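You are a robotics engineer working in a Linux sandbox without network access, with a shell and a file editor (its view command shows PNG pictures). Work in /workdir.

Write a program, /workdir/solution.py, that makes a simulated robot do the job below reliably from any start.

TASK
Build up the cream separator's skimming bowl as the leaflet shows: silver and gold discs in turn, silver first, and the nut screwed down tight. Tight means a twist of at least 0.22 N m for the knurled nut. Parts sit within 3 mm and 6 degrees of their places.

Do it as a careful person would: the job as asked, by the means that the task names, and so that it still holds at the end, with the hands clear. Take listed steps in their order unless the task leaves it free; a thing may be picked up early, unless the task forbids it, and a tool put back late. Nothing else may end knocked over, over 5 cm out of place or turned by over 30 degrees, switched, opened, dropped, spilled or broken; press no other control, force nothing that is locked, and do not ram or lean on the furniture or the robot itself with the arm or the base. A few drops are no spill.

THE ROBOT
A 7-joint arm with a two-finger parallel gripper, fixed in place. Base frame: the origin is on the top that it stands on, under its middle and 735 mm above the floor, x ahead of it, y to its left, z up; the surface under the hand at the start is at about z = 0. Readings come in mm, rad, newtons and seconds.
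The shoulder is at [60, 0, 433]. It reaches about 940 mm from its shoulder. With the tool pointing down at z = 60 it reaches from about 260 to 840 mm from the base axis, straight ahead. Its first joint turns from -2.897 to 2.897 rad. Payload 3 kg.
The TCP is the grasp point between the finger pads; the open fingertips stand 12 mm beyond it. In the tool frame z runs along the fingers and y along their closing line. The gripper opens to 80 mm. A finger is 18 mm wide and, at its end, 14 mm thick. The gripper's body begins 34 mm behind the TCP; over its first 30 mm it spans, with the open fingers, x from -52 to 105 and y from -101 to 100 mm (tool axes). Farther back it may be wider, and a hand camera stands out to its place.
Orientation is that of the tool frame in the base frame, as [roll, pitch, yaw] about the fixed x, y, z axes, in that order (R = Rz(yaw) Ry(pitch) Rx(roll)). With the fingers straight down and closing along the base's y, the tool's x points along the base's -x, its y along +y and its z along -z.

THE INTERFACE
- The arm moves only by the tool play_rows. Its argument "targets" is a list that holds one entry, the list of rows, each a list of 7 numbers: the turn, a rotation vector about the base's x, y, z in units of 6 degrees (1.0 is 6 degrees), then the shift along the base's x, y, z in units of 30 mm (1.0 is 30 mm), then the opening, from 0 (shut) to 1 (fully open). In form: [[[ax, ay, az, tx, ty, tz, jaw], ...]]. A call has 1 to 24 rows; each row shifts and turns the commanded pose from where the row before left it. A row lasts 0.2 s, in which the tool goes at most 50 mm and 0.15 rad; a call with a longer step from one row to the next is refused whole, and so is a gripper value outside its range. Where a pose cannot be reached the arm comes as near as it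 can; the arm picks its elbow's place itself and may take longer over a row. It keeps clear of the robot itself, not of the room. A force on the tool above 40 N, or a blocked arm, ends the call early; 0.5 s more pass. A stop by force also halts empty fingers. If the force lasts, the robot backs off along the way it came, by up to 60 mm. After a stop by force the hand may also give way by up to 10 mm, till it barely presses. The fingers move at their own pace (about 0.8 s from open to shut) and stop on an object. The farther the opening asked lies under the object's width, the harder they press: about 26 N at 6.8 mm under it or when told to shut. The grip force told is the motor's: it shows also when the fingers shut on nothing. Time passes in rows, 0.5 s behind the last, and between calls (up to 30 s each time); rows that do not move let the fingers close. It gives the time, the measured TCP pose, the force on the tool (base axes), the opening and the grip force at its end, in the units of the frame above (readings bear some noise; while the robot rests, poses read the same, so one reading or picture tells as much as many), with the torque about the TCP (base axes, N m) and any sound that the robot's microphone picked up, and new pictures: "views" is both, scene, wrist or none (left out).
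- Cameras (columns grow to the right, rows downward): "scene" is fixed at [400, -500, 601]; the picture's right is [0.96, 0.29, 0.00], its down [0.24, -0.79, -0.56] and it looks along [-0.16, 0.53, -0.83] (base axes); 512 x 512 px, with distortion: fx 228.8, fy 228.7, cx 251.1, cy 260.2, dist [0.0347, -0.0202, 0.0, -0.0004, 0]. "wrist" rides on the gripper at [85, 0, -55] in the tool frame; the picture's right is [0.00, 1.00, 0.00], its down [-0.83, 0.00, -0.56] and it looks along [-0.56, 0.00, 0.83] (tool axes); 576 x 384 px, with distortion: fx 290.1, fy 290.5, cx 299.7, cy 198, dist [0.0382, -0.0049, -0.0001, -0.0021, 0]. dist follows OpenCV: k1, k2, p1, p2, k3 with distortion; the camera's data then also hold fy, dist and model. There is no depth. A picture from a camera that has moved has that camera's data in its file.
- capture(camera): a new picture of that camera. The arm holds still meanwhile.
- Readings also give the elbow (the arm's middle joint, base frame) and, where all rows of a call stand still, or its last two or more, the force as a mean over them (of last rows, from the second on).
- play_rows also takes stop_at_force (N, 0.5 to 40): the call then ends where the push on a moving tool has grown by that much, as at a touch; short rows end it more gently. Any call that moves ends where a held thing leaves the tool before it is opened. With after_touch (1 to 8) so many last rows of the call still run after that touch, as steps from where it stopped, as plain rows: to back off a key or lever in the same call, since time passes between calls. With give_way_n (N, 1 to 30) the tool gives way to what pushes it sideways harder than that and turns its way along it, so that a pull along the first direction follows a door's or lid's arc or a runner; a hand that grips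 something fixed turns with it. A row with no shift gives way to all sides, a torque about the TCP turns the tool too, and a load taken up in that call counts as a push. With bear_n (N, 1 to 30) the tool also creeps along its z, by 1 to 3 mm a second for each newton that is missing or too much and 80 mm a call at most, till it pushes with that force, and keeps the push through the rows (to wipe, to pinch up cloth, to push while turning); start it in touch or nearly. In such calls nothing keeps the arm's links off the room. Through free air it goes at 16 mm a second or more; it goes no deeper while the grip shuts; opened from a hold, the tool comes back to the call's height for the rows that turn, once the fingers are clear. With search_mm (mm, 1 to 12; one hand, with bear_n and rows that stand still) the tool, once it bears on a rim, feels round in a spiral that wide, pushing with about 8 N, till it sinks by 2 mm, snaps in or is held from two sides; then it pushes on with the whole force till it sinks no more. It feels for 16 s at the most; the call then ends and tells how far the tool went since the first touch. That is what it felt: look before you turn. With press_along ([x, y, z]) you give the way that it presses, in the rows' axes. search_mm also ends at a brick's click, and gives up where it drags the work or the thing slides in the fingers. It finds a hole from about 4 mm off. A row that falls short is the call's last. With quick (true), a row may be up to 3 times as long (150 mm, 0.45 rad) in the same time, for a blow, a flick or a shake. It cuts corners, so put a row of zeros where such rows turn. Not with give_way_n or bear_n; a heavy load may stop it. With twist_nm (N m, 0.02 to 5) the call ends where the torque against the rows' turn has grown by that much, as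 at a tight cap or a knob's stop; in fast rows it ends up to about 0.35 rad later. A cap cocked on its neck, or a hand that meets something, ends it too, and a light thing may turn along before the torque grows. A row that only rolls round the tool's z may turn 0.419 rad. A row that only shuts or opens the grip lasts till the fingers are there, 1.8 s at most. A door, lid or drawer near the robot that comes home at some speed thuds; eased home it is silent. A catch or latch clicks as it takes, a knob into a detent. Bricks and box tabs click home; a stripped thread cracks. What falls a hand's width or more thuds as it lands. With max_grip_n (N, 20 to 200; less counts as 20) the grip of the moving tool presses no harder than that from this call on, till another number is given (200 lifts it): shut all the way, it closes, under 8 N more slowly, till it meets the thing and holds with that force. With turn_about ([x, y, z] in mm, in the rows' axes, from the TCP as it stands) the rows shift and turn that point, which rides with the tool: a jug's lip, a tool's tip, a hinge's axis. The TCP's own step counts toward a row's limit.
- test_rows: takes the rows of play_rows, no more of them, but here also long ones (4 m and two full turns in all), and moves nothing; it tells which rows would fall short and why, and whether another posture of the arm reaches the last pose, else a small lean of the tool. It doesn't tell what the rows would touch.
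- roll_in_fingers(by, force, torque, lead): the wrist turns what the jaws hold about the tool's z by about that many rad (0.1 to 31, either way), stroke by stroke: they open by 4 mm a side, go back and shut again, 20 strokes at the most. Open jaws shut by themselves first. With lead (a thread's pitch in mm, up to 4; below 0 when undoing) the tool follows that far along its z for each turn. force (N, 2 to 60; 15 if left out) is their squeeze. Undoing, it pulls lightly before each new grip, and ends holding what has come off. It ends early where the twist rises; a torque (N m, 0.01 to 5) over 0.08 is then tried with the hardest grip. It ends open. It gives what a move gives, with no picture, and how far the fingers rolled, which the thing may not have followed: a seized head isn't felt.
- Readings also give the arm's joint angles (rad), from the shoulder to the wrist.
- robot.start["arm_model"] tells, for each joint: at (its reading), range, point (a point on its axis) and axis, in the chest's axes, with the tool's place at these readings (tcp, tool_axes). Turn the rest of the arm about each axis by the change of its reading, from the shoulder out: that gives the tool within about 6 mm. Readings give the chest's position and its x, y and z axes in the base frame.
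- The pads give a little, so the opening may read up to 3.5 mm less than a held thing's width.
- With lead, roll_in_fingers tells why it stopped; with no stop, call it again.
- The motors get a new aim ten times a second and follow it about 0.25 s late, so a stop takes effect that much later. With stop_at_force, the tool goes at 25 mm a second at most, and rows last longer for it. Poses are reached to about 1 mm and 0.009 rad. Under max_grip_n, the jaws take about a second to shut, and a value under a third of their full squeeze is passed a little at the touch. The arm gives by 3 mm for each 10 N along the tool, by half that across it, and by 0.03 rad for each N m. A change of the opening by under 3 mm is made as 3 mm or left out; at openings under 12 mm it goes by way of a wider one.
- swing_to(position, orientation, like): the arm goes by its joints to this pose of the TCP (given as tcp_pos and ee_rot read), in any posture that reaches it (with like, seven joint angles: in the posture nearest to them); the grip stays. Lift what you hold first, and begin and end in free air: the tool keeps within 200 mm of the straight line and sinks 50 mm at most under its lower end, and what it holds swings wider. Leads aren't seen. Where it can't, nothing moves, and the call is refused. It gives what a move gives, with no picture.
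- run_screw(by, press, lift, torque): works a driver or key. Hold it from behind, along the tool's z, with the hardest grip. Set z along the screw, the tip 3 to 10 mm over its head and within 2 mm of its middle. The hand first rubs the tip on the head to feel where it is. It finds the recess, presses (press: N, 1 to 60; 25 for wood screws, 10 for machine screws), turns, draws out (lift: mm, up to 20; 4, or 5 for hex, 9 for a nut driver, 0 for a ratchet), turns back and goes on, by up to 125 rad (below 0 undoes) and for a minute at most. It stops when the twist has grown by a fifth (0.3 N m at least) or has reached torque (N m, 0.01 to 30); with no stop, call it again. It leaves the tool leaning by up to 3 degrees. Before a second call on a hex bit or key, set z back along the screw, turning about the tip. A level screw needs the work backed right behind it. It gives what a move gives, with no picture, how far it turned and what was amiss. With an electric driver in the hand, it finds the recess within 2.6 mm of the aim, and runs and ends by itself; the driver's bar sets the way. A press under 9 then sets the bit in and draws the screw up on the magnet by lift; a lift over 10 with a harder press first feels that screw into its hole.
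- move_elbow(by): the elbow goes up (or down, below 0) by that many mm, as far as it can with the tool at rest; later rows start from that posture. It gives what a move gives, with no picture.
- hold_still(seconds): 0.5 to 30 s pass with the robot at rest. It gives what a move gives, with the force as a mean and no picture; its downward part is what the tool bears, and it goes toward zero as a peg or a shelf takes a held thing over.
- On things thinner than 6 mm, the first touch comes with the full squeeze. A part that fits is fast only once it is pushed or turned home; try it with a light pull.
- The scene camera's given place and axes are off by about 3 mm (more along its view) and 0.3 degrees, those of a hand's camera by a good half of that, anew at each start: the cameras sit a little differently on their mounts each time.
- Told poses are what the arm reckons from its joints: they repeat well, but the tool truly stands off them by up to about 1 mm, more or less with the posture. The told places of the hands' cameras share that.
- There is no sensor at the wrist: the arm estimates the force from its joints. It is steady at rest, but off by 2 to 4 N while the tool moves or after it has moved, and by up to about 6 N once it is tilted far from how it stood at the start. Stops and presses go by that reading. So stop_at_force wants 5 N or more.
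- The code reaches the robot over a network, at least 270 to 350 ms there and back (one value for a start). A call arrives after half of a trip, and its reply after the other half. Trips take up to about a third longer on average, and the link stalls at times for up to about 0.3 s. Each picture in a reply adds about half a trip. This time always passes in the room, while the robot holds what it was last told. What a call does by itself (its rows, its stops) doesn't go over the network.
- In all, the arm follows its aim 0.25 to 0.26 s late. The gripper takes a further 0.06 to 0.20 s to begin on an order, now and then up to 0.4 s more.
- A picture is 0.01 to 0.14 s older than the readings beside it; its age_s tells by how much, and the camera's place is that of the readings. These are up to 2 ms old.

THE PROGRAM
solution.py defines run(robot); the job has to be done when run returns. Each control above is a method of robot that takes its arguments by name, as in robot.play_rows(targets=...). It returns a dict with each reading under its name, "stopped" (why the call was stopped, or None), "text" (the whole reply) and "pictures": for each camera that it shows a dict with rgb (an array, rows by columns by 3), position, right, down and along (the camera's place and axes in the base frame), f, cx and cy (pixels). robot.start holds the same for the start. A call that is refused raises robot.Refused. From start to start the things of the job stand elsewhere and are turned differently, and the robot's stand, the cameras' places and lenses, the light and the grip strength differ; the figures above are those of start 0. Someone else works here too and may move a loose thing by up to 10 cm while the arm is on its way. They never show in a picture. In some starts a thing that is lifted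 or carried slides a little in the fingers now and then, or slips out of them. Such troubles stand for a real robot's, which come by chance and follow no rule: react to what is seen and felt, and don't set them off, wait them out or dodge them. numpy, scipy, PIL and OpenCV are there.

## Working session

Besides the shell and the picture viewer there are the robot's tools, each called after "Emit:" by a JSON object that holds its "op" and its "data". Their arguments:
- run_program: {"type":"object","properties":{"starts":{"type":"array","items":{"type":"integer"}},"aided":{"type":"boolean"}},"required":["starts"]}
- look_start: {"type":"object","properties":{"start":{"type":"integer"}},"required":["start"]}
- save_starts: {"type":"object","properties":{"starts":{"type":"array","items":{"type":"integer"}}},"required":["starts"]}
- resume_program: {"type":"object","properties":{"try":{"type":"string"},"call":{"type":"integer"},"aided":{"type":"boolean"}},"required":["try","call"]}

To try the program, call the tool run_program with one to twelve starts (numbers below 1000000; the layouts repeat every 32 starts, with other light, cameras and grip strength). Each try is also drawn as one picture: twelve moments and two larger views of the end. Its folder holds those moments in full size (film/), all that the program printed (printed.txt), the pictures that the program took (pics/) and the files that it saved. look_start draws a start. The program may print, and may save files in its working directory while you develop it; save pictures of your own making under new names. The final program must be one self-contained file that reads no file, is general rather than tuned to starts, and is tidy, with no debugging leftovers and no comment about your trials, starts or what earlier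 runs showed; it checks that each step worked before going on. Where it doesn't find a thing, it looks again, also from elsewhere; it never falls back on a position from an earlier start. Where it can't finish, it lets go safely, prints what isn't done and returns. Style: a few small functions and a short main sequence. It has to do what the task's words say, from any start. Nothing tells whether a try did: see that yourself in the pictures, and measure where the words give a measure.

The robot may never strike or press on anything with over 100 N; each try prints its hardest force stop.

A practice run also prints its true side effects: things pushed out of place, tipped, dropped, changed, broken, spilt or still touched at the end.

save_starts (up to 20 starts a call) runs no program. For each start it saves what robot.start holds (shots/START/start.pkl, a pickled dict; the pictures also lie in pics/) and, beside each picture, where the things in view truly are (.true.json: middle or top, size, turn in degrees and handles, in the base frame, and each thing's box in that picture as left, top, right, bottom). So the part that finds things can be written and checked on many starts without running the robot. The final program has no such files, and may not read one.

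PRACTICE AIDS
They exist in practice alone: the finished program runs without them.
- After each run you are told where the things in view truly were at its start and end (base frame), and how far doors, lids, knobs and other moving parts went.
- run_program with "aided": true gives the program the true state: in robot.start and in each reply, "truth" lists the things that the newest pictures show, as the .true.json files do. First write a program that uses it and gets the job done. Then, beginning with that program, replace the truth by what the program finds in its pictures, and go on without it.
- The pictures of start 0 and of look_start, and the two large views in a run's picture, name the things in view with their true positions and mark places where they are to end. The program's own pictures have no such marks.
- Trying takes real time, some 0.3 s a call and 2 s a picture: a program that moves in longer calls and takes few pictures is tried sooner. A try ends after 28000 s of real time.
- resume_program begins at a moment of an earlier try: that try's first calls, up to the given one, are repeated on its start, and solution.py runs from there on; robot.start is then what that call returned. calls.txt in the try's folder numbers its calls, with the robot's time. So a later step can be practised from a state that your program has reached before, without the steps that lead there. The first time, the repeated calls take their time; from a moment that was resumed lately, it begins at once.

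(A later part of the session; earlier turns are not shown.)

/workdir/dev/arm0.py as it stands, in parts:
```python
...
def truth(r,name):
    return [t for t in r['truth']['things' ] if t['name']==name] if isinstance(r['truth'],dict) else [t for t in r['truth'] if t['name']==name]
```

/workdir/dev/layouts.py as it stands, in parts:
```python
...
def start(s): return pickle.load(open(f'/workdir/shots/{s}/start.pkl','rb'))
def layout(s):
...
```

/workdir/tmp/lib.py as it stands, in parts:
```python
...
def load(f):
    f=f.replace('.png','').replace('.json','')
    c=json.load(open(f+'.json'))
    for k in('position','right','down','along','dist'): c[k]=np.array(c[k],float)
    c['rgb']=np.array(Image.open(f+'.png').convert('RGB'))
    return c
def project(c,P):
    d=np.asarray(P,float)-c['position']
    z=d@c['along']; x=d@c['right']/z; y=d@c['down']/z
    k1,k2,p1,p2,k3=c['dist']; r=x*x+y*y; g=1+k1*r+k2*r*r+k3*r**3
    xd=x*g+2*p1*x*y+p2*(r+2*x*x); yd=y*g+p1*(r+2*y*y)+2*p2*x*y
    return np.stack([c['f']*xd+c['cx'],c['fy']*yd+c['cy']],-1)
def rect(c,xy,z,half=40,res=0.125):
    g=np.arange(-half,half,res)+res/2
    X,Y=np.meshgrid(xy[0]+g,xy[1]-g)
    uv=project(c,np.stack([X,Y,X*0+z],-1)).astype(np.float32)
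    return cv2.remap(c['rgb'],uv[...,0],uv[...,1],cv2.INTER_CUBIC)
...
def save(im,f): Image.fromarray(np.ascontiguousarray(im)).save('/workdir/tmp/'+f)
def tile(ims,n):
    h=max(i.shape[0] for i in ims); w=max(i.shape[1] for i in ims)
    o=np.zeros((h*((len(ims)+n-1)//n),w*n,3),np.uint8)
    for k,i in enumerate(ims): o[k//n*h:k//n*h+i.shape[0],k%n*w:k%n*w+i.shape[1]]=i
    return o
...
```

```bash
cd /workdir; cat dev/arm0.py; cat tmp/lib.py; cat dev/layouts.py; cat dev/feas.py
```

```text
import numpy as np
from scipy.spatial.transform import Rotation as Rot
AX=np.array([60.,0,0])
def rotation(h,t):
    return Rot.from_euler('ZY',[h,-t],degrees=True)*Rot.from_euler('x',np.pi)
def az(p): return np.degrees(np.arctan2(p[1],p[0]-60))
class Arm:
    def __init__(s,robot):
        s.robot=robot; s.jaw=min(80,robot.start['grip_width']); s.note(robot.start); s.sync()
    def note(s,r):
        s.r=r; s.p=np.array(r['tcp_pos']); s.R=Rot.from_euler('xyz',r['ee_rot']); return r
    def sync(s): s.cp,s.cR=s.p.copy(),s.R
    def state(s):
        x=s.cR.as_matrix()[:,0]; h=np.degrees(np.arctan2(x[1],x[0]))
        return s.cp,(h-az(s.cp)-180+135)%360-135,np.degrees(np.arcsin(x[2]))
    def play(s,poses,views='none',**k):
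        rows=[]
        for p,R in poses:
            rows.append([*np.degrees((R*s.cR.inv()).as_rotvec())/6,*(p-s.cp)/30,s.jaw/80]); s.cp,s.cR=np.array(p,float),R
        while rows:
            r=s.note(s.robot.play_rows(targets=[rows[:24]],views=views if len(rows)<=24 else 'none',**k)); rows=rows[24:]
            if r['stopped']: s.sync(); break
        print('t%.0f'%r['t'],np.round(poses[-1][0],1),r['tcp_pos'],'F',r['contact_force'],'w',r['grip_width'],r['finger_force'],r['stopped'] or '',[l for l in r['text'].split('\n') if l.split(':')[0] not in ('t','tcp_pos','ee_rot','contact_force','torque','grip_width','finger_force','joint angles','elbow','chest position','chest axes',"joints allow a turn about the tool's z of",'truth','pictures')] or '')
        return r
    def go(s,p,psi=None,t=None,step=45,**k):
        p=np.array(p,float); p0,psi0,t0=s.state()
        psi=psi0 if psi is None else psi; t=t0 if t is None else t
        n=int(np.ceil(max(1,np.linalg.norm(p-p0)/step,(abs(psi+az(p)-psi0-az(p0))+abs(t-t0))/7.5)))
        h0=psi0+az(p0)+180; h=psi+az(p)+180
        return s.play([(p0+(p-p0)*u,rotation(h0+(h-h0)*u,t0+(t-t0)*u)) for u in np.arange(1,n+1)/n],**k)
    def line(s,d,step=45,**k):
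        d=np.array(d,float); n=int(np.ceil(max(1,np.linalg.norm(d)/step)))
        return s.play([(s.cp+d*u,s.cR) for u in np.arange(1,n+1)/n],**k)
    def trim(s,p,n=2):
        for _ in range(n):
            e=np.array(p)-s.p
            if np.linalg.norm(e)<0.3: break
            s.line(e)
    def grip(s,w,**k):
        s.jaw=w; return s.play([(s.cp,s.cR)],**k)
def truth(r,name):
    return [t for t in r['truth']['things' ] if t['name']==name] if isinstance(r['truth'],dict) else [t for t in r['truth'] if t['name']==name]
import json,numpy as np,cv2
from PIL import Image
def load(f):
    f=f.replace('.png','').replace('.json','')
    c=json.load(open(f+'.json'))
    for k in('position','right','down','along','dist'): c[k]=np.array(c[k],float)
    c['rgb']=np.array(Image.open(f+'.png').convert('RGB'))
    return c
def project(c,P):
    d=np.asarray(P,float)-c['position']
    z=d@c['along']; x=d@c['right']/z; y=d@c['down']/z
    k1,k2,p1,p2,k3=c['dist']; r=x*x+y*y; g=1+k1*r+k2*r*r+k3*r**3
    xd=x*g+2*p1*x*y+p2*(r+2*x*x); yd=y*g+p1*(r+2*y*y)+2*p2*x*y
    return np.stack([c['f']*xd+c['cx'],c['fy']*yd+c['cy']],-1)
def rect(c,xy,z,half=40,res=0.125):
    g=np.arange(-half,half,res)+res/2
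    X,Y=np.meshgrid(xy[0]+g,xy[1]-g)
    uv=project(c,np.stack([X,Y,X*0+z],-1)).astype(np.float32)
    return cv2.remap(c['rgb'],uv[...,0],uv[...,1],cv2.INTER_CUBIC)
def side(c,xy,z0,z1,half=45,res=0.125):
    d=np.array([xy[0],xy[1],0])-c['position']; d[2]=0; d/=np.linalg.norm(d); t=np.array([d[1],-d[0],0])
    g=np.arange(-half,half,res)+res/2; zz=np.arange(z1,z0,-res)
    G,Z=np.meshgrid(g,zz)
    P=np.array([xy[0],xy[1],0])+G[...,None]*t+Z[...,None]*np.array([0,0,1])
    uv=project(c,P).astype(np.float32)
    im=cv2.remap(c['rgb'],uv[...,0],uv[...,1],cv2.INTER_CUBIC)
    for z in range(int(np.ceil(z0/10)*10),int(z1),10):
        y=int((z1-z)/res); cv2.line(im,(0,y),(im.shape[1],y),(255,255,0),1); cv2.putText(im,str(z),(2,y-2),0,0.5,(255,255,0),1)
    for x in range(-int(half//10*10),int(half),10):
        u=int((x+half)/res); cv2.line(im,(u,0),(u,im.shape[0]),(0,255,255),1)
    return im
def grid(im,half,res,step=5):
    im=im.copy()
    for r in range(step,int(half),step):
        for a in range(0,360,30):
            cv2.ellipse(im,(int(half/res),int(half/res)),(int(r/res),int(r/res)),0,a-3,a+3,(0,255,255),1)
    return im
def save(im,f): Image.fromarray(np.ascontiguousarray(im)).save('/workdir/tmp/'+f)
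def tile(ims,n):
    h=max(i.shape[0] for i in ims); w=max(i.shape[1] for i in ims)
    o=np.zeros((h*((len(ims)+n-1)//n),w*n,3),np.uint8)
    for k,i in enumerate(ims): o[k//n*h:k//n*h+i.shape[0],k%n*w:k%n*w+i.shape[1]]=i
    return o
def ray(c,uv):
    K=np.array([[c['f'],0,c['cx']],[0,c['fy'],c['cy']],[0,0,1]])
    n=cv2.undistortPoints(np.array(uv,float).reshape(-1,1,2),K,c['dist']).reshape(-1,2)
    return n[:,:1]*c['right']+n[:,1:]*c['down']+c['along']
def onplane(c,uv,z):
    d=ray(c,uv); return c['position']+d*((z-c['position'][2])/d[:,2:])
def tri(obs):
    A=np.zeros((3,3));b=np.zeros(3)
    for c,uv in obs:
        d=ray(c,uv)[0]; d/=np.linalg.norm(d); M=np.eye(3)-np.outer(d,d); A+=M; b+=M@c['position']
    return np.linalg.solve(A,b)
def xygrid(im,xy,half,res,step=50):
    im=im.copy()
    for x in range(int(np.ceil((xy[0]-half)/step)*step),int(xy[0]+half),step):
        u=int((x-xy[0]+half)/res); cv2.line(im,(u,0),(u,im.shape[0]),(0,200,200),1); cv2.putText(im,str(x),(u+2,12),0,0.4,(255,255,0),1)
    for y in range(int(np.ceil((xy[1]-half)/step)*step),int(xy[1]+half),step):
        v=int((xy[1]+half-y)/res); cv2.line(im,(0,v),(im.shape[1],v),(0,200,200),1); cv2.putText(im,str(y),(2,v-2),0,0.4,(255,255,0),1)
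    return im
import json,pickle,numpy as np
def start(s): return pickle.load(open(f'/workdir/shots/{s}/start.pkl','rb'))
def layout(s):
    T={}
    import os
    for k in range(s%32,200,32):
        if not os.path.exists(f'/workdir/shots/{k}'): continue
        for c in('scene','wrist'):
            for t in json.load(open(f'/workdir/shots/{k}/pics/000_{c}.true.json'))['things']:
                if not any(u['name']==t['name'] and np.hypot(*np.subtract(u['centre'],t['centre'])[:2])<10 for u in T.values()): T[len(T)]=t
    o={}
    for t in T.values(): o.setdefault(t['name'],[]).append(t)
    g=np.mean([t['centre'] for t in o['gold disc']],0); v=np.mean([t['centre'] for t in o['silver disc']],0)
    o['bowl']=(g+v)[:2]/2; o['row']=(v-g)[:2]/np.linalg.norm(v-g)
    return o
import sys; sys.path.insert(0,'/workdir/dev')
from kin import *; from layouts import *
import time
def leaflet(mid,normal):
    n=np.r_[normal,0]; t=np.array([-n[1],n[0],0]); m=np.r_[mid,0]
    face=-n*0.89+UP*0.45
    return np.array([[*face,face@m],[*t,t@m+210],[*-t,-t@m+210],[*UP,268]])
for s in range(32):
    d=start(s); K=Kinematics(d); L=layout(s); B=L['bowl']; row=L['row']; n=np.array([row[1],-row[0]])
    if 'skimming bowl leaflet' in L:
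        t=L['skimming bowl leaflet'][0]; a=np.radians(t['yaw']+90); ln=np.array([np.cos(a),np.sin(a)]); mid=np.array(t['centre'][:2])-96*ln
    else: ln=n; mid=B+n*170
    solids=[leaflet(mid,ln),np.array([[*-n,0,-(n@B+380)]]),box_planes([-205,-131,70],[145,216,100])]
    things=[]
    for nm,r,h in(('milk distributor',27,64),('top disc',30,33),('bowl hood',36,76),('knurled nut',17,17),('gold disc',30,46),('silver disc',30,46)):
        for t in L[nm]: things.append([nm,np.array(t['centre'][:2]),r,h])
    def posts(skip): return [(60,0,80,520),(*B,75,25),(*B,41,100),(*B,8,124)]+[(*t[1],t[2],t[3]) for t in things if t is not skip]
    def evalp(c,z,tilts,w,P,fwd=0,hover=60):
        H,T=[a.ravel() for a in np.meshgrid(np.arange(0,360,7.5),tilts)]
        R=orientation(H,T); p=np.r_[c,z]-fwd*np.c_[np.cos(np.radians(H)),np.sin(np.radians(H)),0*H]
        q,m=K.inverse(p,R); q2,m2=K.inverse(p+UP*hover,R,q)
        g=np.minimum(clearance(K,q,hand_spheres(w),P,solids)[0],clearance(K,q2,hand_spheres(w),P,solids)[0])
        m=np.minimum(m,m2); sc=np.minimum(g,12)/12+np.minimum(m,0.3)/0.3-T/60
        sc[(m<0.03)|(g<2)]=-9; i=sc.argmax()
        psi=(H[i]-np.degrees(np.arctan2(c[1],c[0]-60))-180+135)%360-135
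        return sc[i],f'psi{psi:.0f}/t{T[i]:.0f}/g{g[i]:.0f}/m{m[i]:.2f}/n{(sc>-9).sum()}' if sc[i]>-9 else 'XXXX r=%.0f'%np.hypot(c[0]-60,c[1])
    out=[]
    def take(nm,z,tilts,w,fwd=0):
        res=[(evalp(t[1],z,tilts,w,posts(t),fwd),k) for k,t in enumerate(things) if t[0]==nm]
        (sc,txt),k=max(res); out.append(nm[:4]+':'+txt)
        if 'disc' in nm and nm!='top disc': things[k][0]='peg'; things[k][2]=11; things[k][3]=45
        else: things.pop(k)
    take('milk distributor',60,[0,15,30,45],45)
    out.append('BOWL:'+evalp(B,56,[45],70,[p for p in posts(None) if p[2] not in(41,8)],2,100)[1])
    for i in range(4):
        take('silver disc',31,[45],72,2); take('gold disc',31,[45],72,2)
    take('top disc',32,[0,15,30,45],55); take('bowl hood',74,[0,15,30,45],65); take('knurled nut',15,[0,15,30,45],55)
    print(s,out[1],' '.join(o for o in out[:1]+out[2:] if 'XXX' in o or int(o.split('/n')[1])<5 or ('/t0' not in o and o[:4] not in('gold','silv'))))
```

```bash
cd /workdir; sed -n '/^def truth/,$p' runs/007_start8/solution.py; echo ------; sed -n '/^def truth/,$p' solution.py; cat runs/011_start19/calls.txt
```

```text
def truth(r,name):
    return [t for t in r['truth']['things' ] if t['name']==name] if isinstance(r['truth'],dict) else [t for t in r['truth'] if t['name']==name]
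def run(robot):
    a=Arm(robot); K=Kinematics(robot.start); Z=UP
    B=np.array([330,380,0.]); row=np.array([0,1.]); n=np.array([1.,0])
    def leaflet(mid,normal):
        n=np.r_[normal,0]; t=np.array([-n[1],n[0],0]); m=np.r_[mid,0]
        face=-n*0.89+UP*0.45
        return np.array([[*face,face@m],[*t,t@m+210],[*-t,-t@m+210],[*UP,268]])
    solids=[leaflet([456,273],[1,0.03]),np.array([[*-n,0,-(n@B[:2]+380)]]),box_planes([-205,-131,70],[145,216,100])]
    things=[]
    for nm,r,h in(('milk distributor',27,64),('top disc',30,33),('bowl hood',36,76),('knurled nut',17,17),('gold disc',30,46),('silver disc',30,46)):
        for t in truth(robot.start,nm): things.append([nm,np.array(t['centre'][:2]),r,h])
    def posts(skip,bowl=True): return [(60,0,80,520),(*B[:2],75,25)]+([(*B[:2],41,100),(*B[:2],8,124)] if bowl else [])+[(*t[1],t[2],t[3]) for t in things if t is not skip]
    def evalp(c,z,tilts,w,P,fwd=0,hover=60):
        H,T=[a.ravel() for a in np.meshgrid(np.arange(0,360,7.5),tilts)]
        R=orientation(H,T); p=np.r_[c[:2],z]-fwd*np.c_[np.cos(np.radians(H)),np.sin(np.radians(H)),0*H]
        q,m=K.inverse(p,R); q2,m2=K.inverse(p+UP*hover,R,q)
        g=np.minimum(clearance(K,q,hand_spheres(w),P,solids)[0],clearance(K,q2,hand_spheres(w),P,solids)[0])
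        m=np.minimum(m,m2); sc=np.minimum(g,12)/12+np.minimum(m,0.3)/0.3-T/10-0.1*np.abs(q2-a.r['joint angles']).sum(1)+np.minimum(q[:,5],0.5)
        sc[(m<0.03)|(g<2)]=-99; i=sc.argmax()
        return sc[i],p[i],R[i],q2[i]
    def swing(q):
        p,R,_,_=K.forward(q[None]); t0=a.r['t']
        r=a.note(robot.swing_to(position=p[0].tolist(),orientation=Rot.from_matrix(R[0]).as_euler('xyz').tolist(),like=q.tolist()))
        a.cp,a.cR=p[0],Rot.from_matrix(R[0])
        print('swing %.1fs'%(r['t']-t0),np.round(p[0],1),r['tcp_pos'],np.round(q,2),np.round(r['joint angles'],2),r['stopped'],r['grip_width'])
    def fetch(nm,z,tilts,w,fwd,hover):
        res=[(evalp(t[1],z,tilts,w,posts(t),fwd,hover),k) for k,t in enumerate(things) if t[0]==nm]
        (sc,p,R,q),k=max(res,key=lambda r:r[0][0]); print('FETCH',nm,sc); assert sc>-99
        swing(q); a.grip(w); a.play([(p+Z*(35+(hover-35)*u),a.cR) for u in (0.66,0.33,0)],views='wrist'); a.line(p-a.p,step=12); a.trim(p,1)
        a.grip(0,max_grip_n=40); a.line(Z*30,step=15); a.line(Z*(hover-30),views='wrist')
        if nm in('gold disc','silver disc'): things[k][0]='peg'; things[k][2]=11; things[k][3]=45
        else: things.pop(k)
    def show(nm): print('   ',[(t['centre'],t['tilt'],t['foot_top_z']) for t in truth(a.r,nm) if np.hypot(t['centre'][0]-330,t['centre'][1]-380)<40])
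    def place(nm,z,tilt,w,fwd,hover,mid):
        sc,p,R,q=evalp(B,z,[tilt],w,posts(None,False),fwd,hover); assert sc>-99
        swing(q); a.line(p+Z*mid-a.cp); a.trim(p+Z*mid); a.line(Z*0,views='wrist')
        a.line(-Z*mid,step=5,stop_at_force=8,views='both'); show(nm)
        if nm=='knurled nut': return
        a.grip(w); a.line(Z*hover,views='wrist'); show(nm)
    fetch('milk distributor',60,[0],45,0,140); place('milk distributor',88,0,45,0,120,100)
    for i in range(8):
        nm=('silver disc','gold disc')[i%2]
        fetch(nm,31,[45],72,2,130); place(nm,55+2*i,45,68,2,110-2*i,54-2*i)
    fetch('top disc',32,[0],55,0,150); place('top disc',91,0,50,0,90,70)
    fetch('bowl hood',74,[0],65,0,140); place('bowl hood',98,0,60,0,115,105)
    fetch('knurled nut',15,[0],55,0,150); place('knurled nut',125,0,55,0,45,20)
------
def truth(r,name):
    return [t for t in r['truth']['things' ] if t['name']==name] if isinstance(r['truth'],dict) else [t for t in r['truth'] if t['name']==name]
import json
def run(robot):
    a=Arm(robot); K=Kinematics(robot.start)
    def swing(p,h,t):
        R=orientation([h],[t]); q,m=K.inverse(np.array([p],float),R)
        if m[0]<0.03: print('no ik',p,h,t); return False
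        r=a.note(robot.swing_to(position=list(map(float,p)),orientation=Rot.from_matrix(R[0]).as_euler('xyz').tolist(),like=q[0].tolist())); a.sync(); return True
    u=lambda d: np.array([np.cos(np.radians(d)),np.sin(np.radians(d)),0])
    a0=az(a.p); a.line([0,0,420-a.p[2]]); a.line(AX+u(a0)*370+UP*420-a.cp)
    log={}
    def shot():
        r=robot.capture(camera='wrist')
        for t in r['truth']: log[t['name']+str([round(x/20) for x in t['centre']])]=t
    for d in (70,10,-50)[::1 if a0>10 else -1]:
        swing(AX+u(d)*370+UP*420,d+180,20); shot()
    T=list(log.values()); B=np.array([t for t in T if t['name']=='bowl bottom'][0]['centre']); B[2]=0
    S=np.mean([t['centre'] for t in T if t['name']=='silver disc'],0); row=(S-B)*[1,1,0]; row/=np.linalg.norm(row)
    for k in(-1,0,1):
        c=B+row*280*k; d=az(c); r=np.clip(np.linalg.norm(c-AX),330,620)
        if swing(AX+u(d)*r+UP*310,d+180,25): shot()
    d=az(B)
    for psi,t in((0,0),(90,30),(180,0),(-90,30)):
        h=d+180+psi
        if swing(B+UP*(185 if t==0 else 165)+(u(h)*-15),h,t): shot()
    json.dump(T,open('truth.json','w'))
    a.grip(0); print('FULL GRIP',a.r['finger_force'])
1 1.3 s play_rows
2 2.5 s play_rows
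3 5.0 s swing_to
4 5.2 s capture
5 8.1 s swing_to
6 8.4 s capture
7 10.4 s swing_to
8 10.7 s capture
9 13.8 s swing_to
10 14.1 s capture
11 16.4 s swing_to
12 16.8 s capture
13 18.5 s swing_to
14 18.8 s capture
15 21.4 s swing_to
16 21.7 s capture
17 24.1 s swing_to
18 24.5 s capture
19 28.8 s swing_to
20 29.1 s capture
21 35.5 s swing_to
22 35.8 s capture
23 37.5 s play_rows
```

```bash
cd /workdir; cat runs/011_start19/printed.txt; ls runs/011_start19 runs/011_start19/film runs/011_start19/pics; cat runs/011_start19/truth.json | head -c 3000
```

```text
t1 [465.7 136.8 420. ] [465.3, 136.8, 421.3] F [0.2, -0.1, 0.5] w 80.2 0.0  
t2 [410.6 118.2 420. ] [410.6, 118.5, 420.4] F [-0.1, 0.7, 0.7] w 80.2 0.1  
t38 [408.  414.8 164.6] [408.1, 414.9, 165.0] F [0.0, -1.5, -1.1] w 0.0 27.4  ['mean force: [0.23, -1.04, -0.99]', 'hardest press of base, trunk or arm so far: 31 N', 'stops so far: 1, the hardest at 40 N']
FULL GRIP 27.4
runs/011_start19:
calls.txt
film
film.png
pics
printed.txt
solution.py
truth.json

runs/011_start19/film:
00_0s.png
01_5s.png
02_5s.png
03_10s.png
04_16s.png
05_16s.png
06_22s.png
07_22s.png
08_29s.png
09_35s.png
10_35s.png
11_38s.png

runs/011_start19/pics:
000_scene.json
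000_scene.png
000_wrist.json
000_wrist.png
004_wrist.json
004_wrist.png
007_wrist.json
007_wrist.png
010_wrist.json
010_wrist.png
012_wrist.json
012_wrist.png
015_wrist.json
015_wrist.png
017_wrist.json
017_wrist.png
019_wrist.json
019_wrist.png
022_wrist.json
022_wrist.png
025_wrist.json
025_wrist.png
028_wrist.json
028_wrist.png
[{"name": "milk distributor", "centre": [303.0, 585.0, 32.0], "size": [54.0, 51.0, 64.0], "yaw": -22.0, "tilt": 0, "foot_top_z": [0.0, 64.0]}, {"name": "silver disc", "centre": [573.0, 665.0, 36.0], "size": [59.0, 58.0, 20.0], "yaw": -135.0, "tilt": 0, "foot_top_z": [26.0, 46.0]}, {"name": "silver disc", "centre": [636.0, 601.0, 36.0], "size": [59.0, 58.0, 20.0], "yaw": -135.0, "tilt": 0, "foot_top_z": [26.0, 46.0]}, {"name": "silver disc", "centre": [509.0, 601.0, 36.0], "size": [59.0, 58.0, 20.0], "yaw": -135.0, "tilt": 0, "foot_top_z": [26.0, 46.0]}, {"name": "silver disc", "centre": [573.0, 537.0, 36.0], "size": [59.0, 58.0, 20.0], "yaw": -135.0, "tilt": 0, "foot_top_z": [26.0, 46.0]}, {"name": "gold disc", "centre": [219.0, 311.0, 36.0], "size": [59.0, 58.0, 20.0], "yaw": -135.0, "tilt": 0, "foot_top_z": [26.0, 46.0]}, {"name": "gold disc", "centre": [283.0, 247.0, 36.0], "size": [59.0, 58.0, 20.0], "yaw": -135.0, "tilt": 0, "foot_top_z": [26.0, 46.0]}, {"name": "gold disc", "centre": [156.0, 247.0, 36.0], "size": [59.0, 58.0, 20.0], "yaw": -135.0, "tilt": 0, "foot_top_z": [26.0, 46.0]}, {"name": "gold disc", "centre": [219.0, 184.0, 36.0], "size": [59.0, 58.0, 20.0], "yaw": -135.0, "tilt": 0, "foot_top_z": [26.0, 46.0]}, {"name": "top disc", "centre": [190.0, 485.0, 16.0], "size": [59.0, 58.0, 32.0], "yaw": -170.0, "tilt": 0, "foot_top_z": [0.0, 33.0]}, {"name": "bowl hood", "centre": [690.0, 431.0, 38.0], "size": [71.0, 71.0, 76.0], "yaw":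 82.0, "tilt": 0, "foot_top_z": [0.0, 76.0]}, {"name": "knurled nut", "centre": [232.0, 407.0, 9.0], "size": [34.0, 32.0, 17.0], "yaw": 6.0, "tilt": 0, "foot_top_z": [0.0, 17.0]}, {"name": "bowl bottom", "centre": [396.0, 424.0, 66.0], "size": [80.0, 80.0, 116.0], "yaw": -135.0, "tilt": 0, "foot_top_z": [8.0, 124.0]}, {"name": "skimming bowl leaflet", "centre": [553.0, 143.0, 133.0], "size": [420.0, 193.0, 265.0], "yaw": -141.0, "tilt": 0, "foot_top_z": [0.0, 265.0]}]
```

```bash
cd /workdir; python -c "
import sys,glob; sys.path.insert(0,'tmp')
from lib import *
fs=sorted(glob.glob('runs/011_start19/pics/*wrist.png'))
print(fs)
save(tile([cv2.resize(load(f)['rgb'],None,fx=0.75,fy=0.75) for f in fs],4),'a.png')
"
```

```text
['runs/011_start19/pics/000_wrist.png', 'runs/011_start19/pics/004_wrist.png', 'runs/011_start19/pics/007_wrist.png', 'runs/011_start19/pics/010_wrist.png', 'runs/011_start19/pics/012_wrist.png', 'runs/011_start19/pics/015_wrist.png', 'runs/011_start19/pics/017_wrist.png', 'runs/011_start19/pics/019_wrist.png', 'runs/011_start19/pics/022_wrist.png', 'runs/011_start19/pics/025_wrist.png', 'runs/011_start19/pics/028_wrist.png']
```

View /workdir/tmp/a.png

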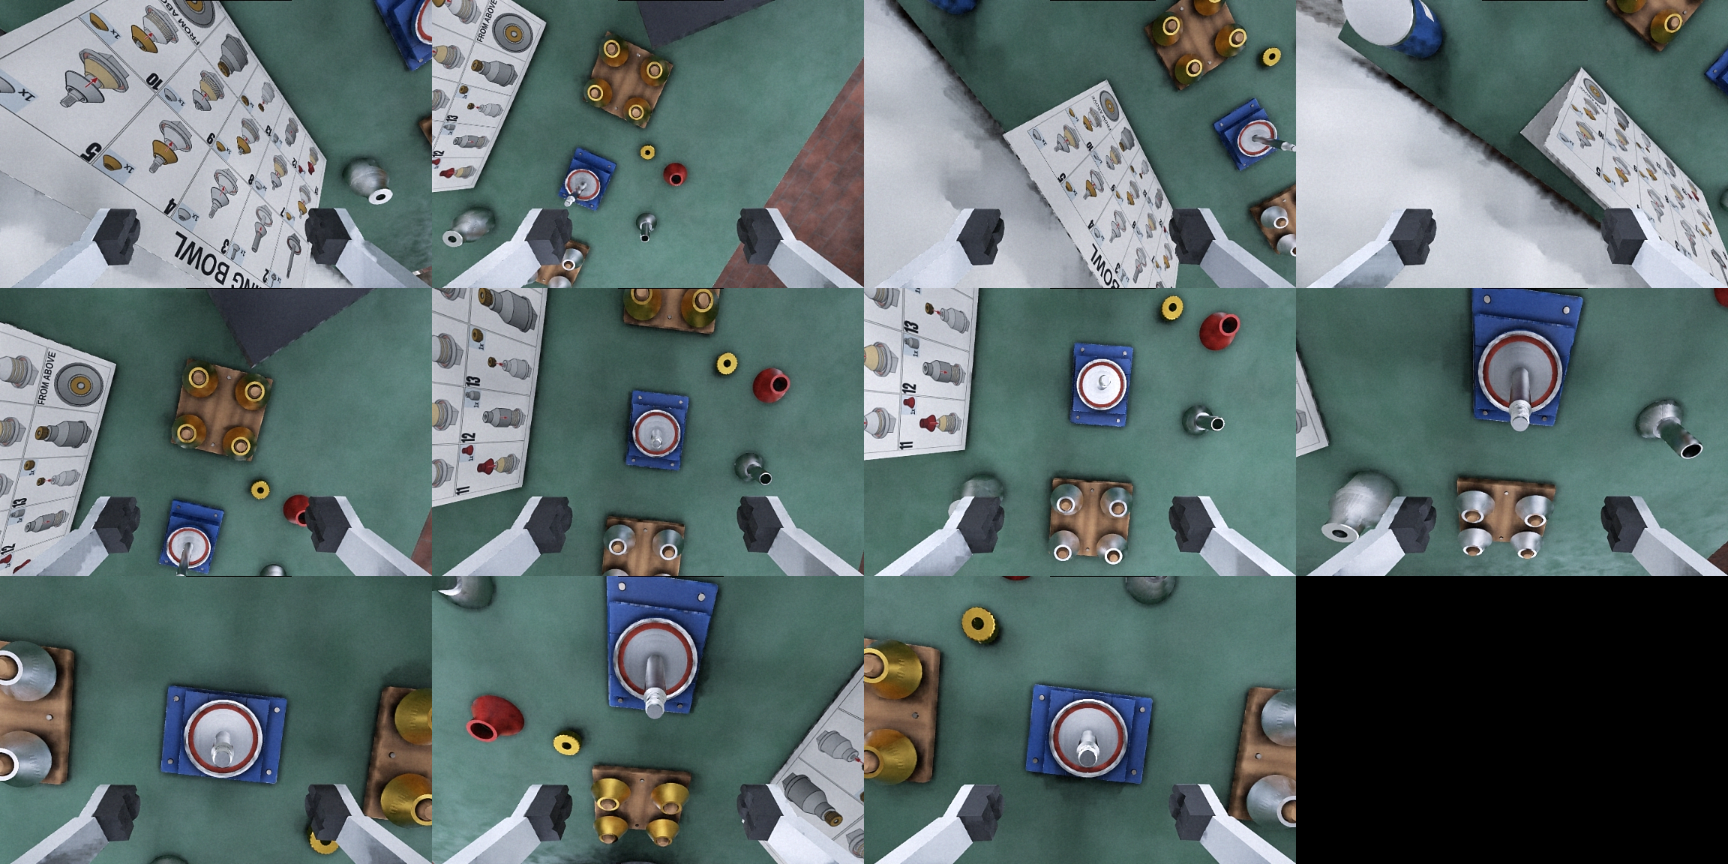

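View /workdir/runs/011_start19/film.png

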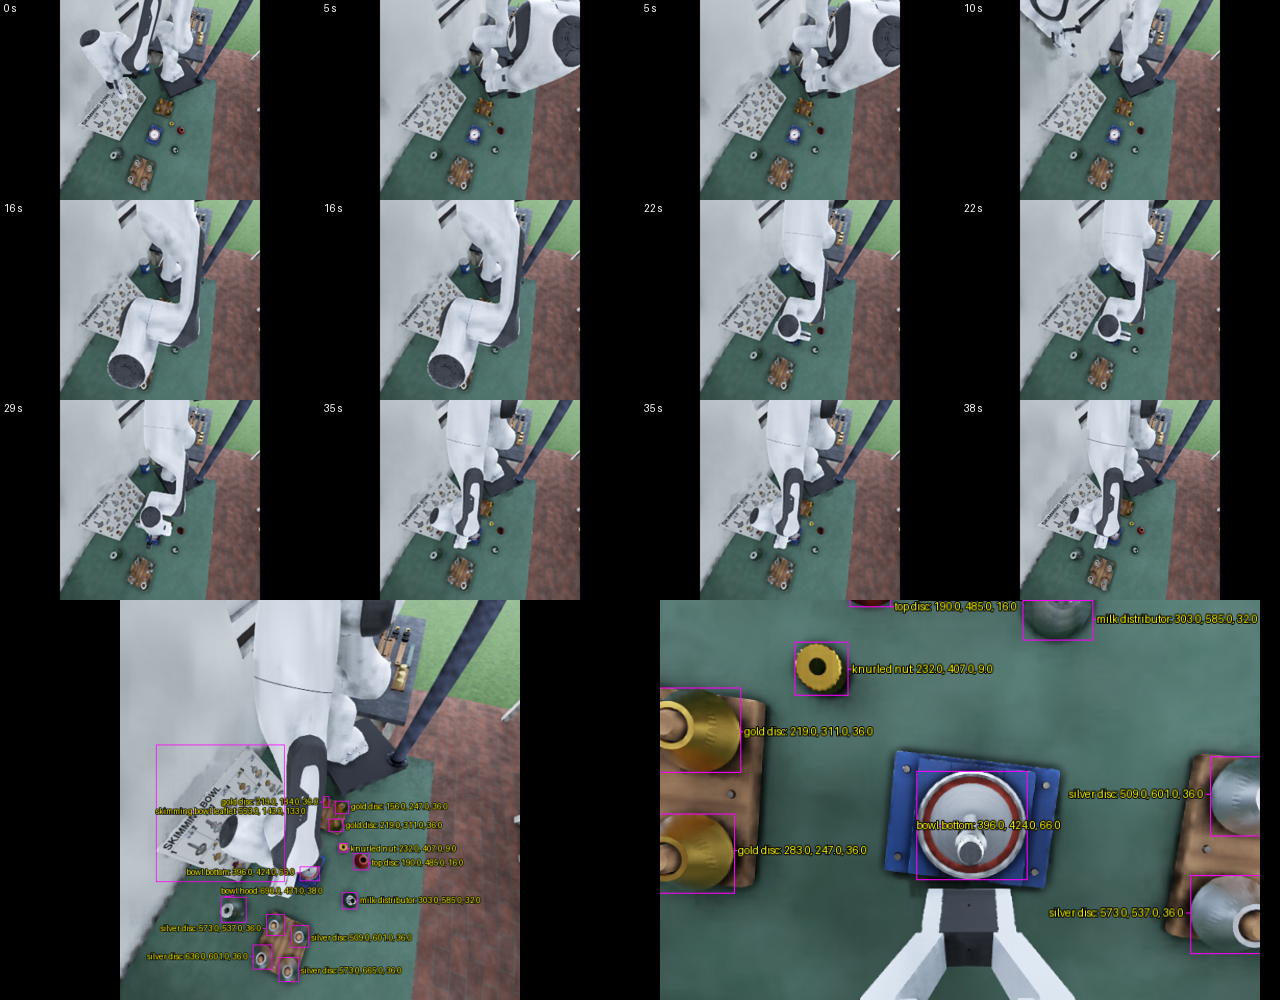

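```bash
cd /workdir; for f in runs/011_start19/pics/*wrist.json; do python -c "
import json,sys
c=json.load(open('$f')); print('$f'[-14:],c['position'],c['along'],c['right'])"; done
```

```text
000_wrist.json [381.6, 136.6, 368.8] [0.5615, 0.0003, -0.8274] [0.0009, 1.0, 0.0011]
004_wrist.json [166.4, 290.1, 501.0] [0.0869, 0.2307, -0.9691] [-0.9401, 0.3409, -0.0032]
007_wrist.json [365.0, 52.9, 500.9] [0.2423, 0.0408, -0.9693] [-0.1734, 0.9849, -0.0019]
010_wrist.json [365.1, -48.8, 501.0] [0.2404, -0.0382, -0.9699] [0.1468, 0.9892, -0.0027]
012_wrist.json [204.6, 235.5, 395.4] [0.085, 0.1359, -0.9871] [-0.8532, 0.5216, -0.0016]
015_wrist.json [363.6, 381.3, 396.3] [0.0989, 0.1263, -0.9871] [-0.7831, 0.6219, 0.0011]
017_wrist.json [429.8, 429.1, 396.5] [0.1045, 0.1237, -0.9868] [-0.7577, 0.6527, 0.0016]
019_wrist.json [353.9, 368.9, 240.2] [0.3487, 0.4406, -0.8273] [-0.7829, 0.6221, 0.0014]
022_wrist.json [422.1, 403.8, 255.5] [-0.063, 0.0463, -0.9969] [-0.6239, -0.7815, 0.0032]
025_wrist.json [441.0, 478.7, 240.0] [-0.3513, -0.4408, -0.826] [0.7822, -0.623, -0.0001]
028_wrist.json [372.5, 443.4, 254.8] [0.0578, -0.0471, -0.9972] [0.6182, 0.7859, -0.0013]
```

```bash
cd /workdir; python -c "
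import sys; sys.path.insert(0,'dev')
from layouts import *
A=np.array([60,0])
for s in range(32):
    d=start(s); L=layout(s); B=L['bowl']; row=L['row']; n=np.array([row[1],-row[0]])
    p=np.array(d['tcp_pos']); c=d['pictures']['scene']
    az=lambda p:np.degrees(np.arctan2(p[1],p[0]-60))
    print(s,'B',B.round(),'az %.0f'%az(B),'wall n az %.0f'%np.degrees(np.arctan2(n[1],n[0])),'dist %.0f'%(n@(B-A)+380),'along %.0f'%(row@(B-A)),'tcp',p.round(),'az %.0f r %.0f'%(az(p),np.linalg.norm(p[:2]-A)),'gap %.0f'%(n@(B-p[:2])+380),'cam',np.round(c['position']),np.round(c['along'],1))
"; for s in 0 1 5 10 12 15 22 25 26 27 31; do grep -h "stops so far\|hardest" runs/011_start$s/printed.txt | cut -c1-300; done
```

```text
0 B [ 380. -230.] az -36 wall n az -90 dist 610 along 320 tcp [ 472. -110.  316.] az -15 r 427 gap 500 cam [ 400. -500.  601.] [-0.2  0.5 -0.8]
1 B [280. 480.] az 65 wall n az -0 dist 600 along 480 tcp [263. 420. 335.] az 64 r 466 gap 397 cam [ 400. -500.  761.] [ 0.1  0.9 -0.4]
2 B [330. 430.] az 58 wall n az -0 dist 650 along 430 tcp [414. 309. 350.] az 41 r 469 gap 296 cam [ 50. 650. 601.] [ 0.6 -0.3 -0.7]
3 B [330. 230.] az 40 wall n az -0 dist 650 along 230 tcp [358. 327. 308.] az 48 r 443 gap 352 cam [ 50. 500. 601.] [ 0.5 -0.2 -0.8]
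4 B [280. 330.] az 56 wall n az -0 dist 600 along 330 tcp [314. 353. 279.] az 54 r 435 gap 346 cam [ 50. 500. 601.] [ 0.4 -0.2 -0.9]
5 B [467.   0.] az 0 wall n az -45 dist 668 along 287 tcp [478. -84. 331.] az -11 r 426 gap 313 cam [  50. -650.  601.] [ 0.4  0.8 -0.5]
6 B [330. 480.] az 61 wall n az -0 dist 650 along 480 tcp [290. 315. 350.] az 54 r 390 gap 420 cam [ 50. 650. 761.] [ 0.3 -0.2 -0.9]
7 B [330. 330.] az 51 wall n az -0 dist 650 along 330 tcp [180. 440. 355.] az 75 r 456 gap 530 cam [ 400. -650.  761.] [-0.4  0.8 -0.4]
8 B [330. 380.] az 55 wall n az -0 dist 650 along 380 tcp [324. 343. 317.] az 52 r 433 gap 386 cam [ 50. 500. 601.] [ 0.5 -0.2 -0.8]
9 B [502.  36.] az 5 wall n az -45 dist 667 along 338 tcp [485.  17. 331.] az 2 r 425 gap 380 cam [ 400. -500.  601.] [-0.2  0.6 -0.8]
10 B [230. 480.] az 70 wall n az -0 dist 550 along 480 tcp [392. 312. 367.] az 43 r 456 gap 218 cam [ 50. 650. 761.] [ 0.4 -0.3 -0.9]
11 B [330. 480.] az 61 wall n az -0 dist 650 along 480 tcp [ 37. 516. 284.] az 93 r 516 gap 673 cam [220. 650. 761.] [-0.4 -0.3 -0.9]
12 B [330. 430.] az 58 wall n az -0 dist 650 along 430 tcp [ -9. 411. 364.] az 99 r 417 gap 719 cam [220. 650. 761.] [-0.2 -0.3 -0.9]
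13 B [280. 380.] az 60 wall n az -0 dist 600 along 380 tcp [260. 380. 373.] az 62 r 430 gap 400 cam [400. 650. 601.] [-0.3 -0.4 -0.9]
14 B [230. 480.] az 70 wall n az -0 dist 550 along 480 tcp [470. 304. 332.] az 37 r 510 gap 140 cam [400. 650. 761.] [-0.  -0.3 -1. ]
15 B [452. 283.] az 36 wall n az 135 dist 302 along -477 tcp [228. 390. 307.] az 67 r 425 gap 146 cam [400. 500. 601.] [-0.1 -0.3 -0.9]
16 B [280. 380.] az 60 wall n az -0 dist 600 along 380 tcp [223. 358. 281.] az 66 r 393 gap 437 cam [400. 650. 601.] [-0.1 -0.5 -0.9]
17 B [330. 480.] az 61 wall n az -0 dist 650 along 480 tcp [  1. 558. 361.] az 96 r 561 gap 709 cam [400. 500. 601.] [-0.6 -0.2 -0.8]
18 B [280. 330.] az 56 wall n az -0 dist 600 along 330 tcp [457. 164. 272.] az 22 r 429 gap 203 cam [400. 650. 601.] [-0.  -0.6 -0.8]
19 B [396. 424.] az 52 wall n az -45 dist 318 along 538 tcp [466. 137. 313.] az 19 r 428 gap 128 cam [400. 500. 761.] [-0.2 -0.4 -0.9]
20 B [280. 430.] az 63 wall n az -0 dist 600 along 430 tcp [306. 443. 335.] az 61 r 506 gap 354 cam [ 50. 500. 601.] [ 0.5 -0.1 -0.8]
21 B [330. 480.] az 61 wall n az -0 dist 650 along 480 tcp [ 51. 433. 282.] az 91 r 433 gap 659 cam [ 400. -500.  761.] [-0.2  0.8 -0.6]
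22 B [230. 430.] az 68 wall n az -0 dist 550 along 430 tcp [176. 458. 363.] az 76 r 472 gap 434 cam [400. 650. 761.] [-0.3 -0.3 -0.9]
23 B [280. 380.] az 60 wall n az -0 dist 600 along 380 tcp [-27. 388. 348.] az 103 r 397 gap 687 cam [220. 650. 761.] [-0.1 -0.4 -0.9]
24 B [502. 106.] az 14 wall n az -45 dist 618 along 387 tcp [424. 160. 300.] az 24 r 397 gap 473 cam [  50. -500.  601.] [ 0.4  0.8 -0.4]
25 B [330. 480.] az 61 wall n az -0 dist 650 along 480 tcp [193. 483. 355.] az 75 r 501 gap 517 cam [ 400. -500.  601.] [-0.3  0.9 -0.3]
26 B [537. 283.] az 31 wall n az -45 dist 518 along 537 tcp [ 78. 424. 327.] az 88 r 424 gap 805 cam [400. 500. 761.] [-0.2 -0.3 -0.9]
27 B [330. 130.] az 26 wall n az -0 dist 650 along 130 tcp [510. 231. 296.] az 27 r 506 gap 200 cam [220. 500. 761.] [ 0.2 -0.4 -0.9]
28 B [330. 430.] az 58 wall n az -0 dist 650 along 430 tcp [479. 289. 316.] az 35 r 509 gap 231 cam [ 50. 500. 761.] [ 0.4 -0.  -0.9]
29 B [280. 430.] az 63 wall n az -0 dist 600 along 430 tcp [246. 499. 361.] az 70 r 533 gap 414 cam [400. 650. 601.] [-0.1 -0.4 -0.9]
30 B [537. 142.] az 17 wall n az -45 dist 618 along 438 tcp [478. -84. 332.] az -11 r 426 gap 263 cam [  50. -500.  601.] [ 0.2  0.7 -0.7]
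31 B [608. 142.] az 14 wall n az -45 dist 667 along 488 tcp [ 474. -105.  288.] az -14 r 427 gap 300 cam [ 50. 500. 601.] [ 0.7 -0.3 -0.7]
```

```bash
cd /workdir; python -c "
import sys,glob; sys.path.insert(0,'tmp')
from lib import *
ims=[]
for s in range(16):
    im=cv2.resize(load(f'shots/{s}/pics/000_scene.png')['rgb'],None,fx=0.8,fy=0.8,interpolation=cv2.INTER_AREA); cv2.putText(im,str(s),(5,20),0,0.7,(255,0,0),2); ims.append(im)
save(tile(ims,4),'a.png')
"
```

```text
(no output)
```

View /workdir/tmp/a.png

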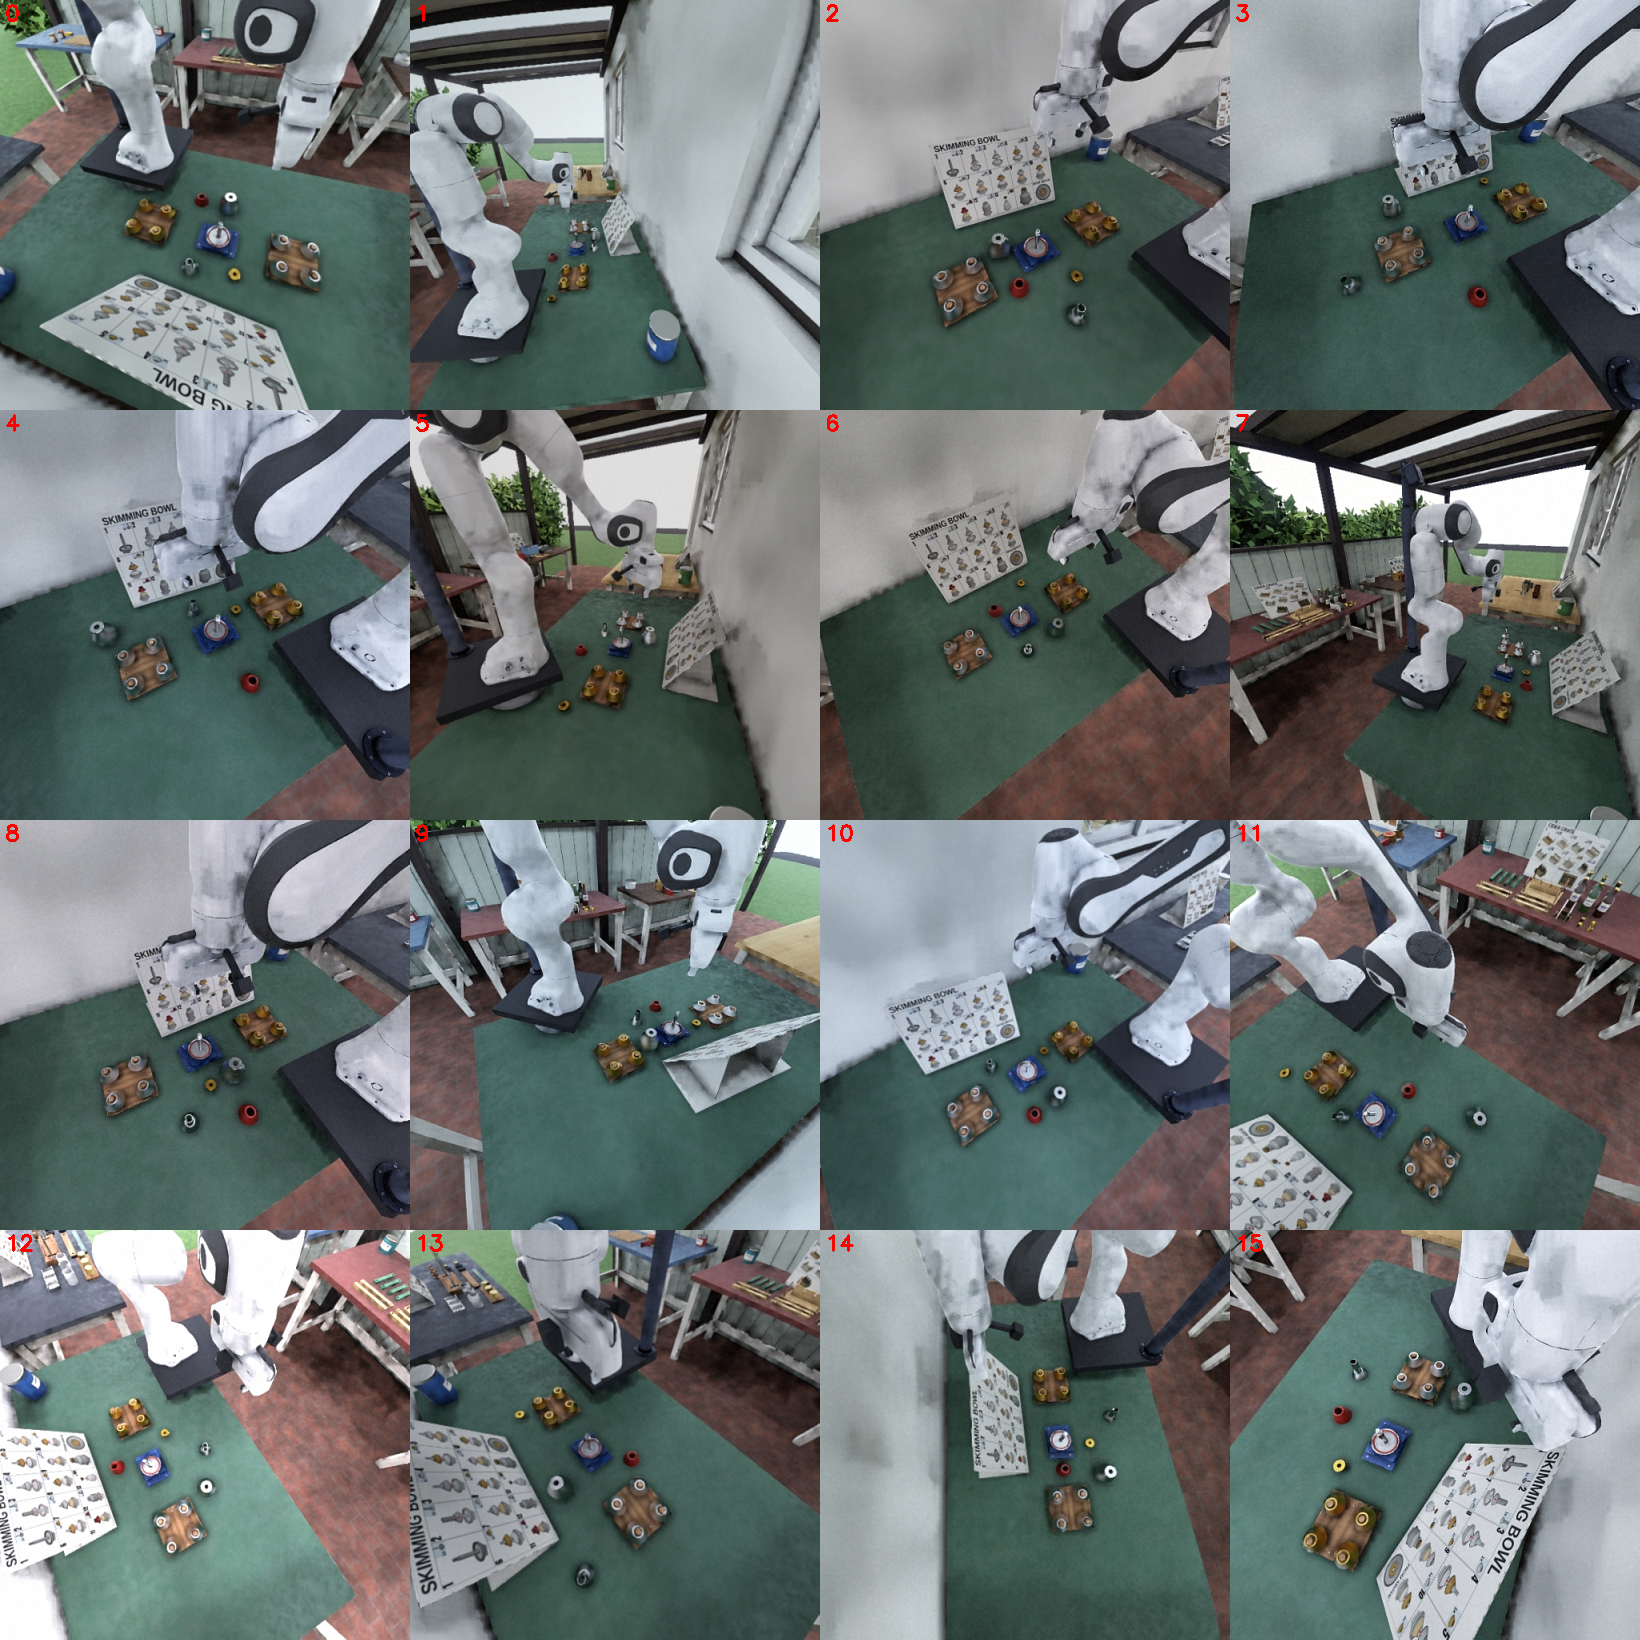

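```bash
cd /workdir; python -c "
import sys,glob,json; sys.path.insert(0,'tmp')
from lib import *
H={'milk distributor':64,'silver disc':46,'gold disc':46,'top disc':32.5,'bowl hood':76,'knurled nut':17}
ims=[]
for s in (0,1,5,10,12,15,19,22,25,27,31):
    T=json.load(open(f'runs/011_start{s}/truth.json'))
    P=[load(f) for f in sorted(glob.glob(f'runs/011_start{s}/pics/*wrist.png'))][4:7]
    for nm,z in H.items():
        c=[]
        for t in T:
            if t['name']==nm:
                for p in P:
                    uv=project(p,[*t['centre'][:2],z])
                    if 30<uv[0]<546 and 30<uv[1]<354: c.append((np.hypot(*(p['position'][:2]-t['centre'][:2])),p,t))
        c.sort(key=lambda k:k[0])
        for k in (0,-1):
            ims.append(rect(c[k][1],c[k][2]['centre'],z,half=36,res=0.6) if c else np.zeros((120,120,3),np.uint8))
save(tile(ims,12),'a.png')
"
```

```text
(no output)
```

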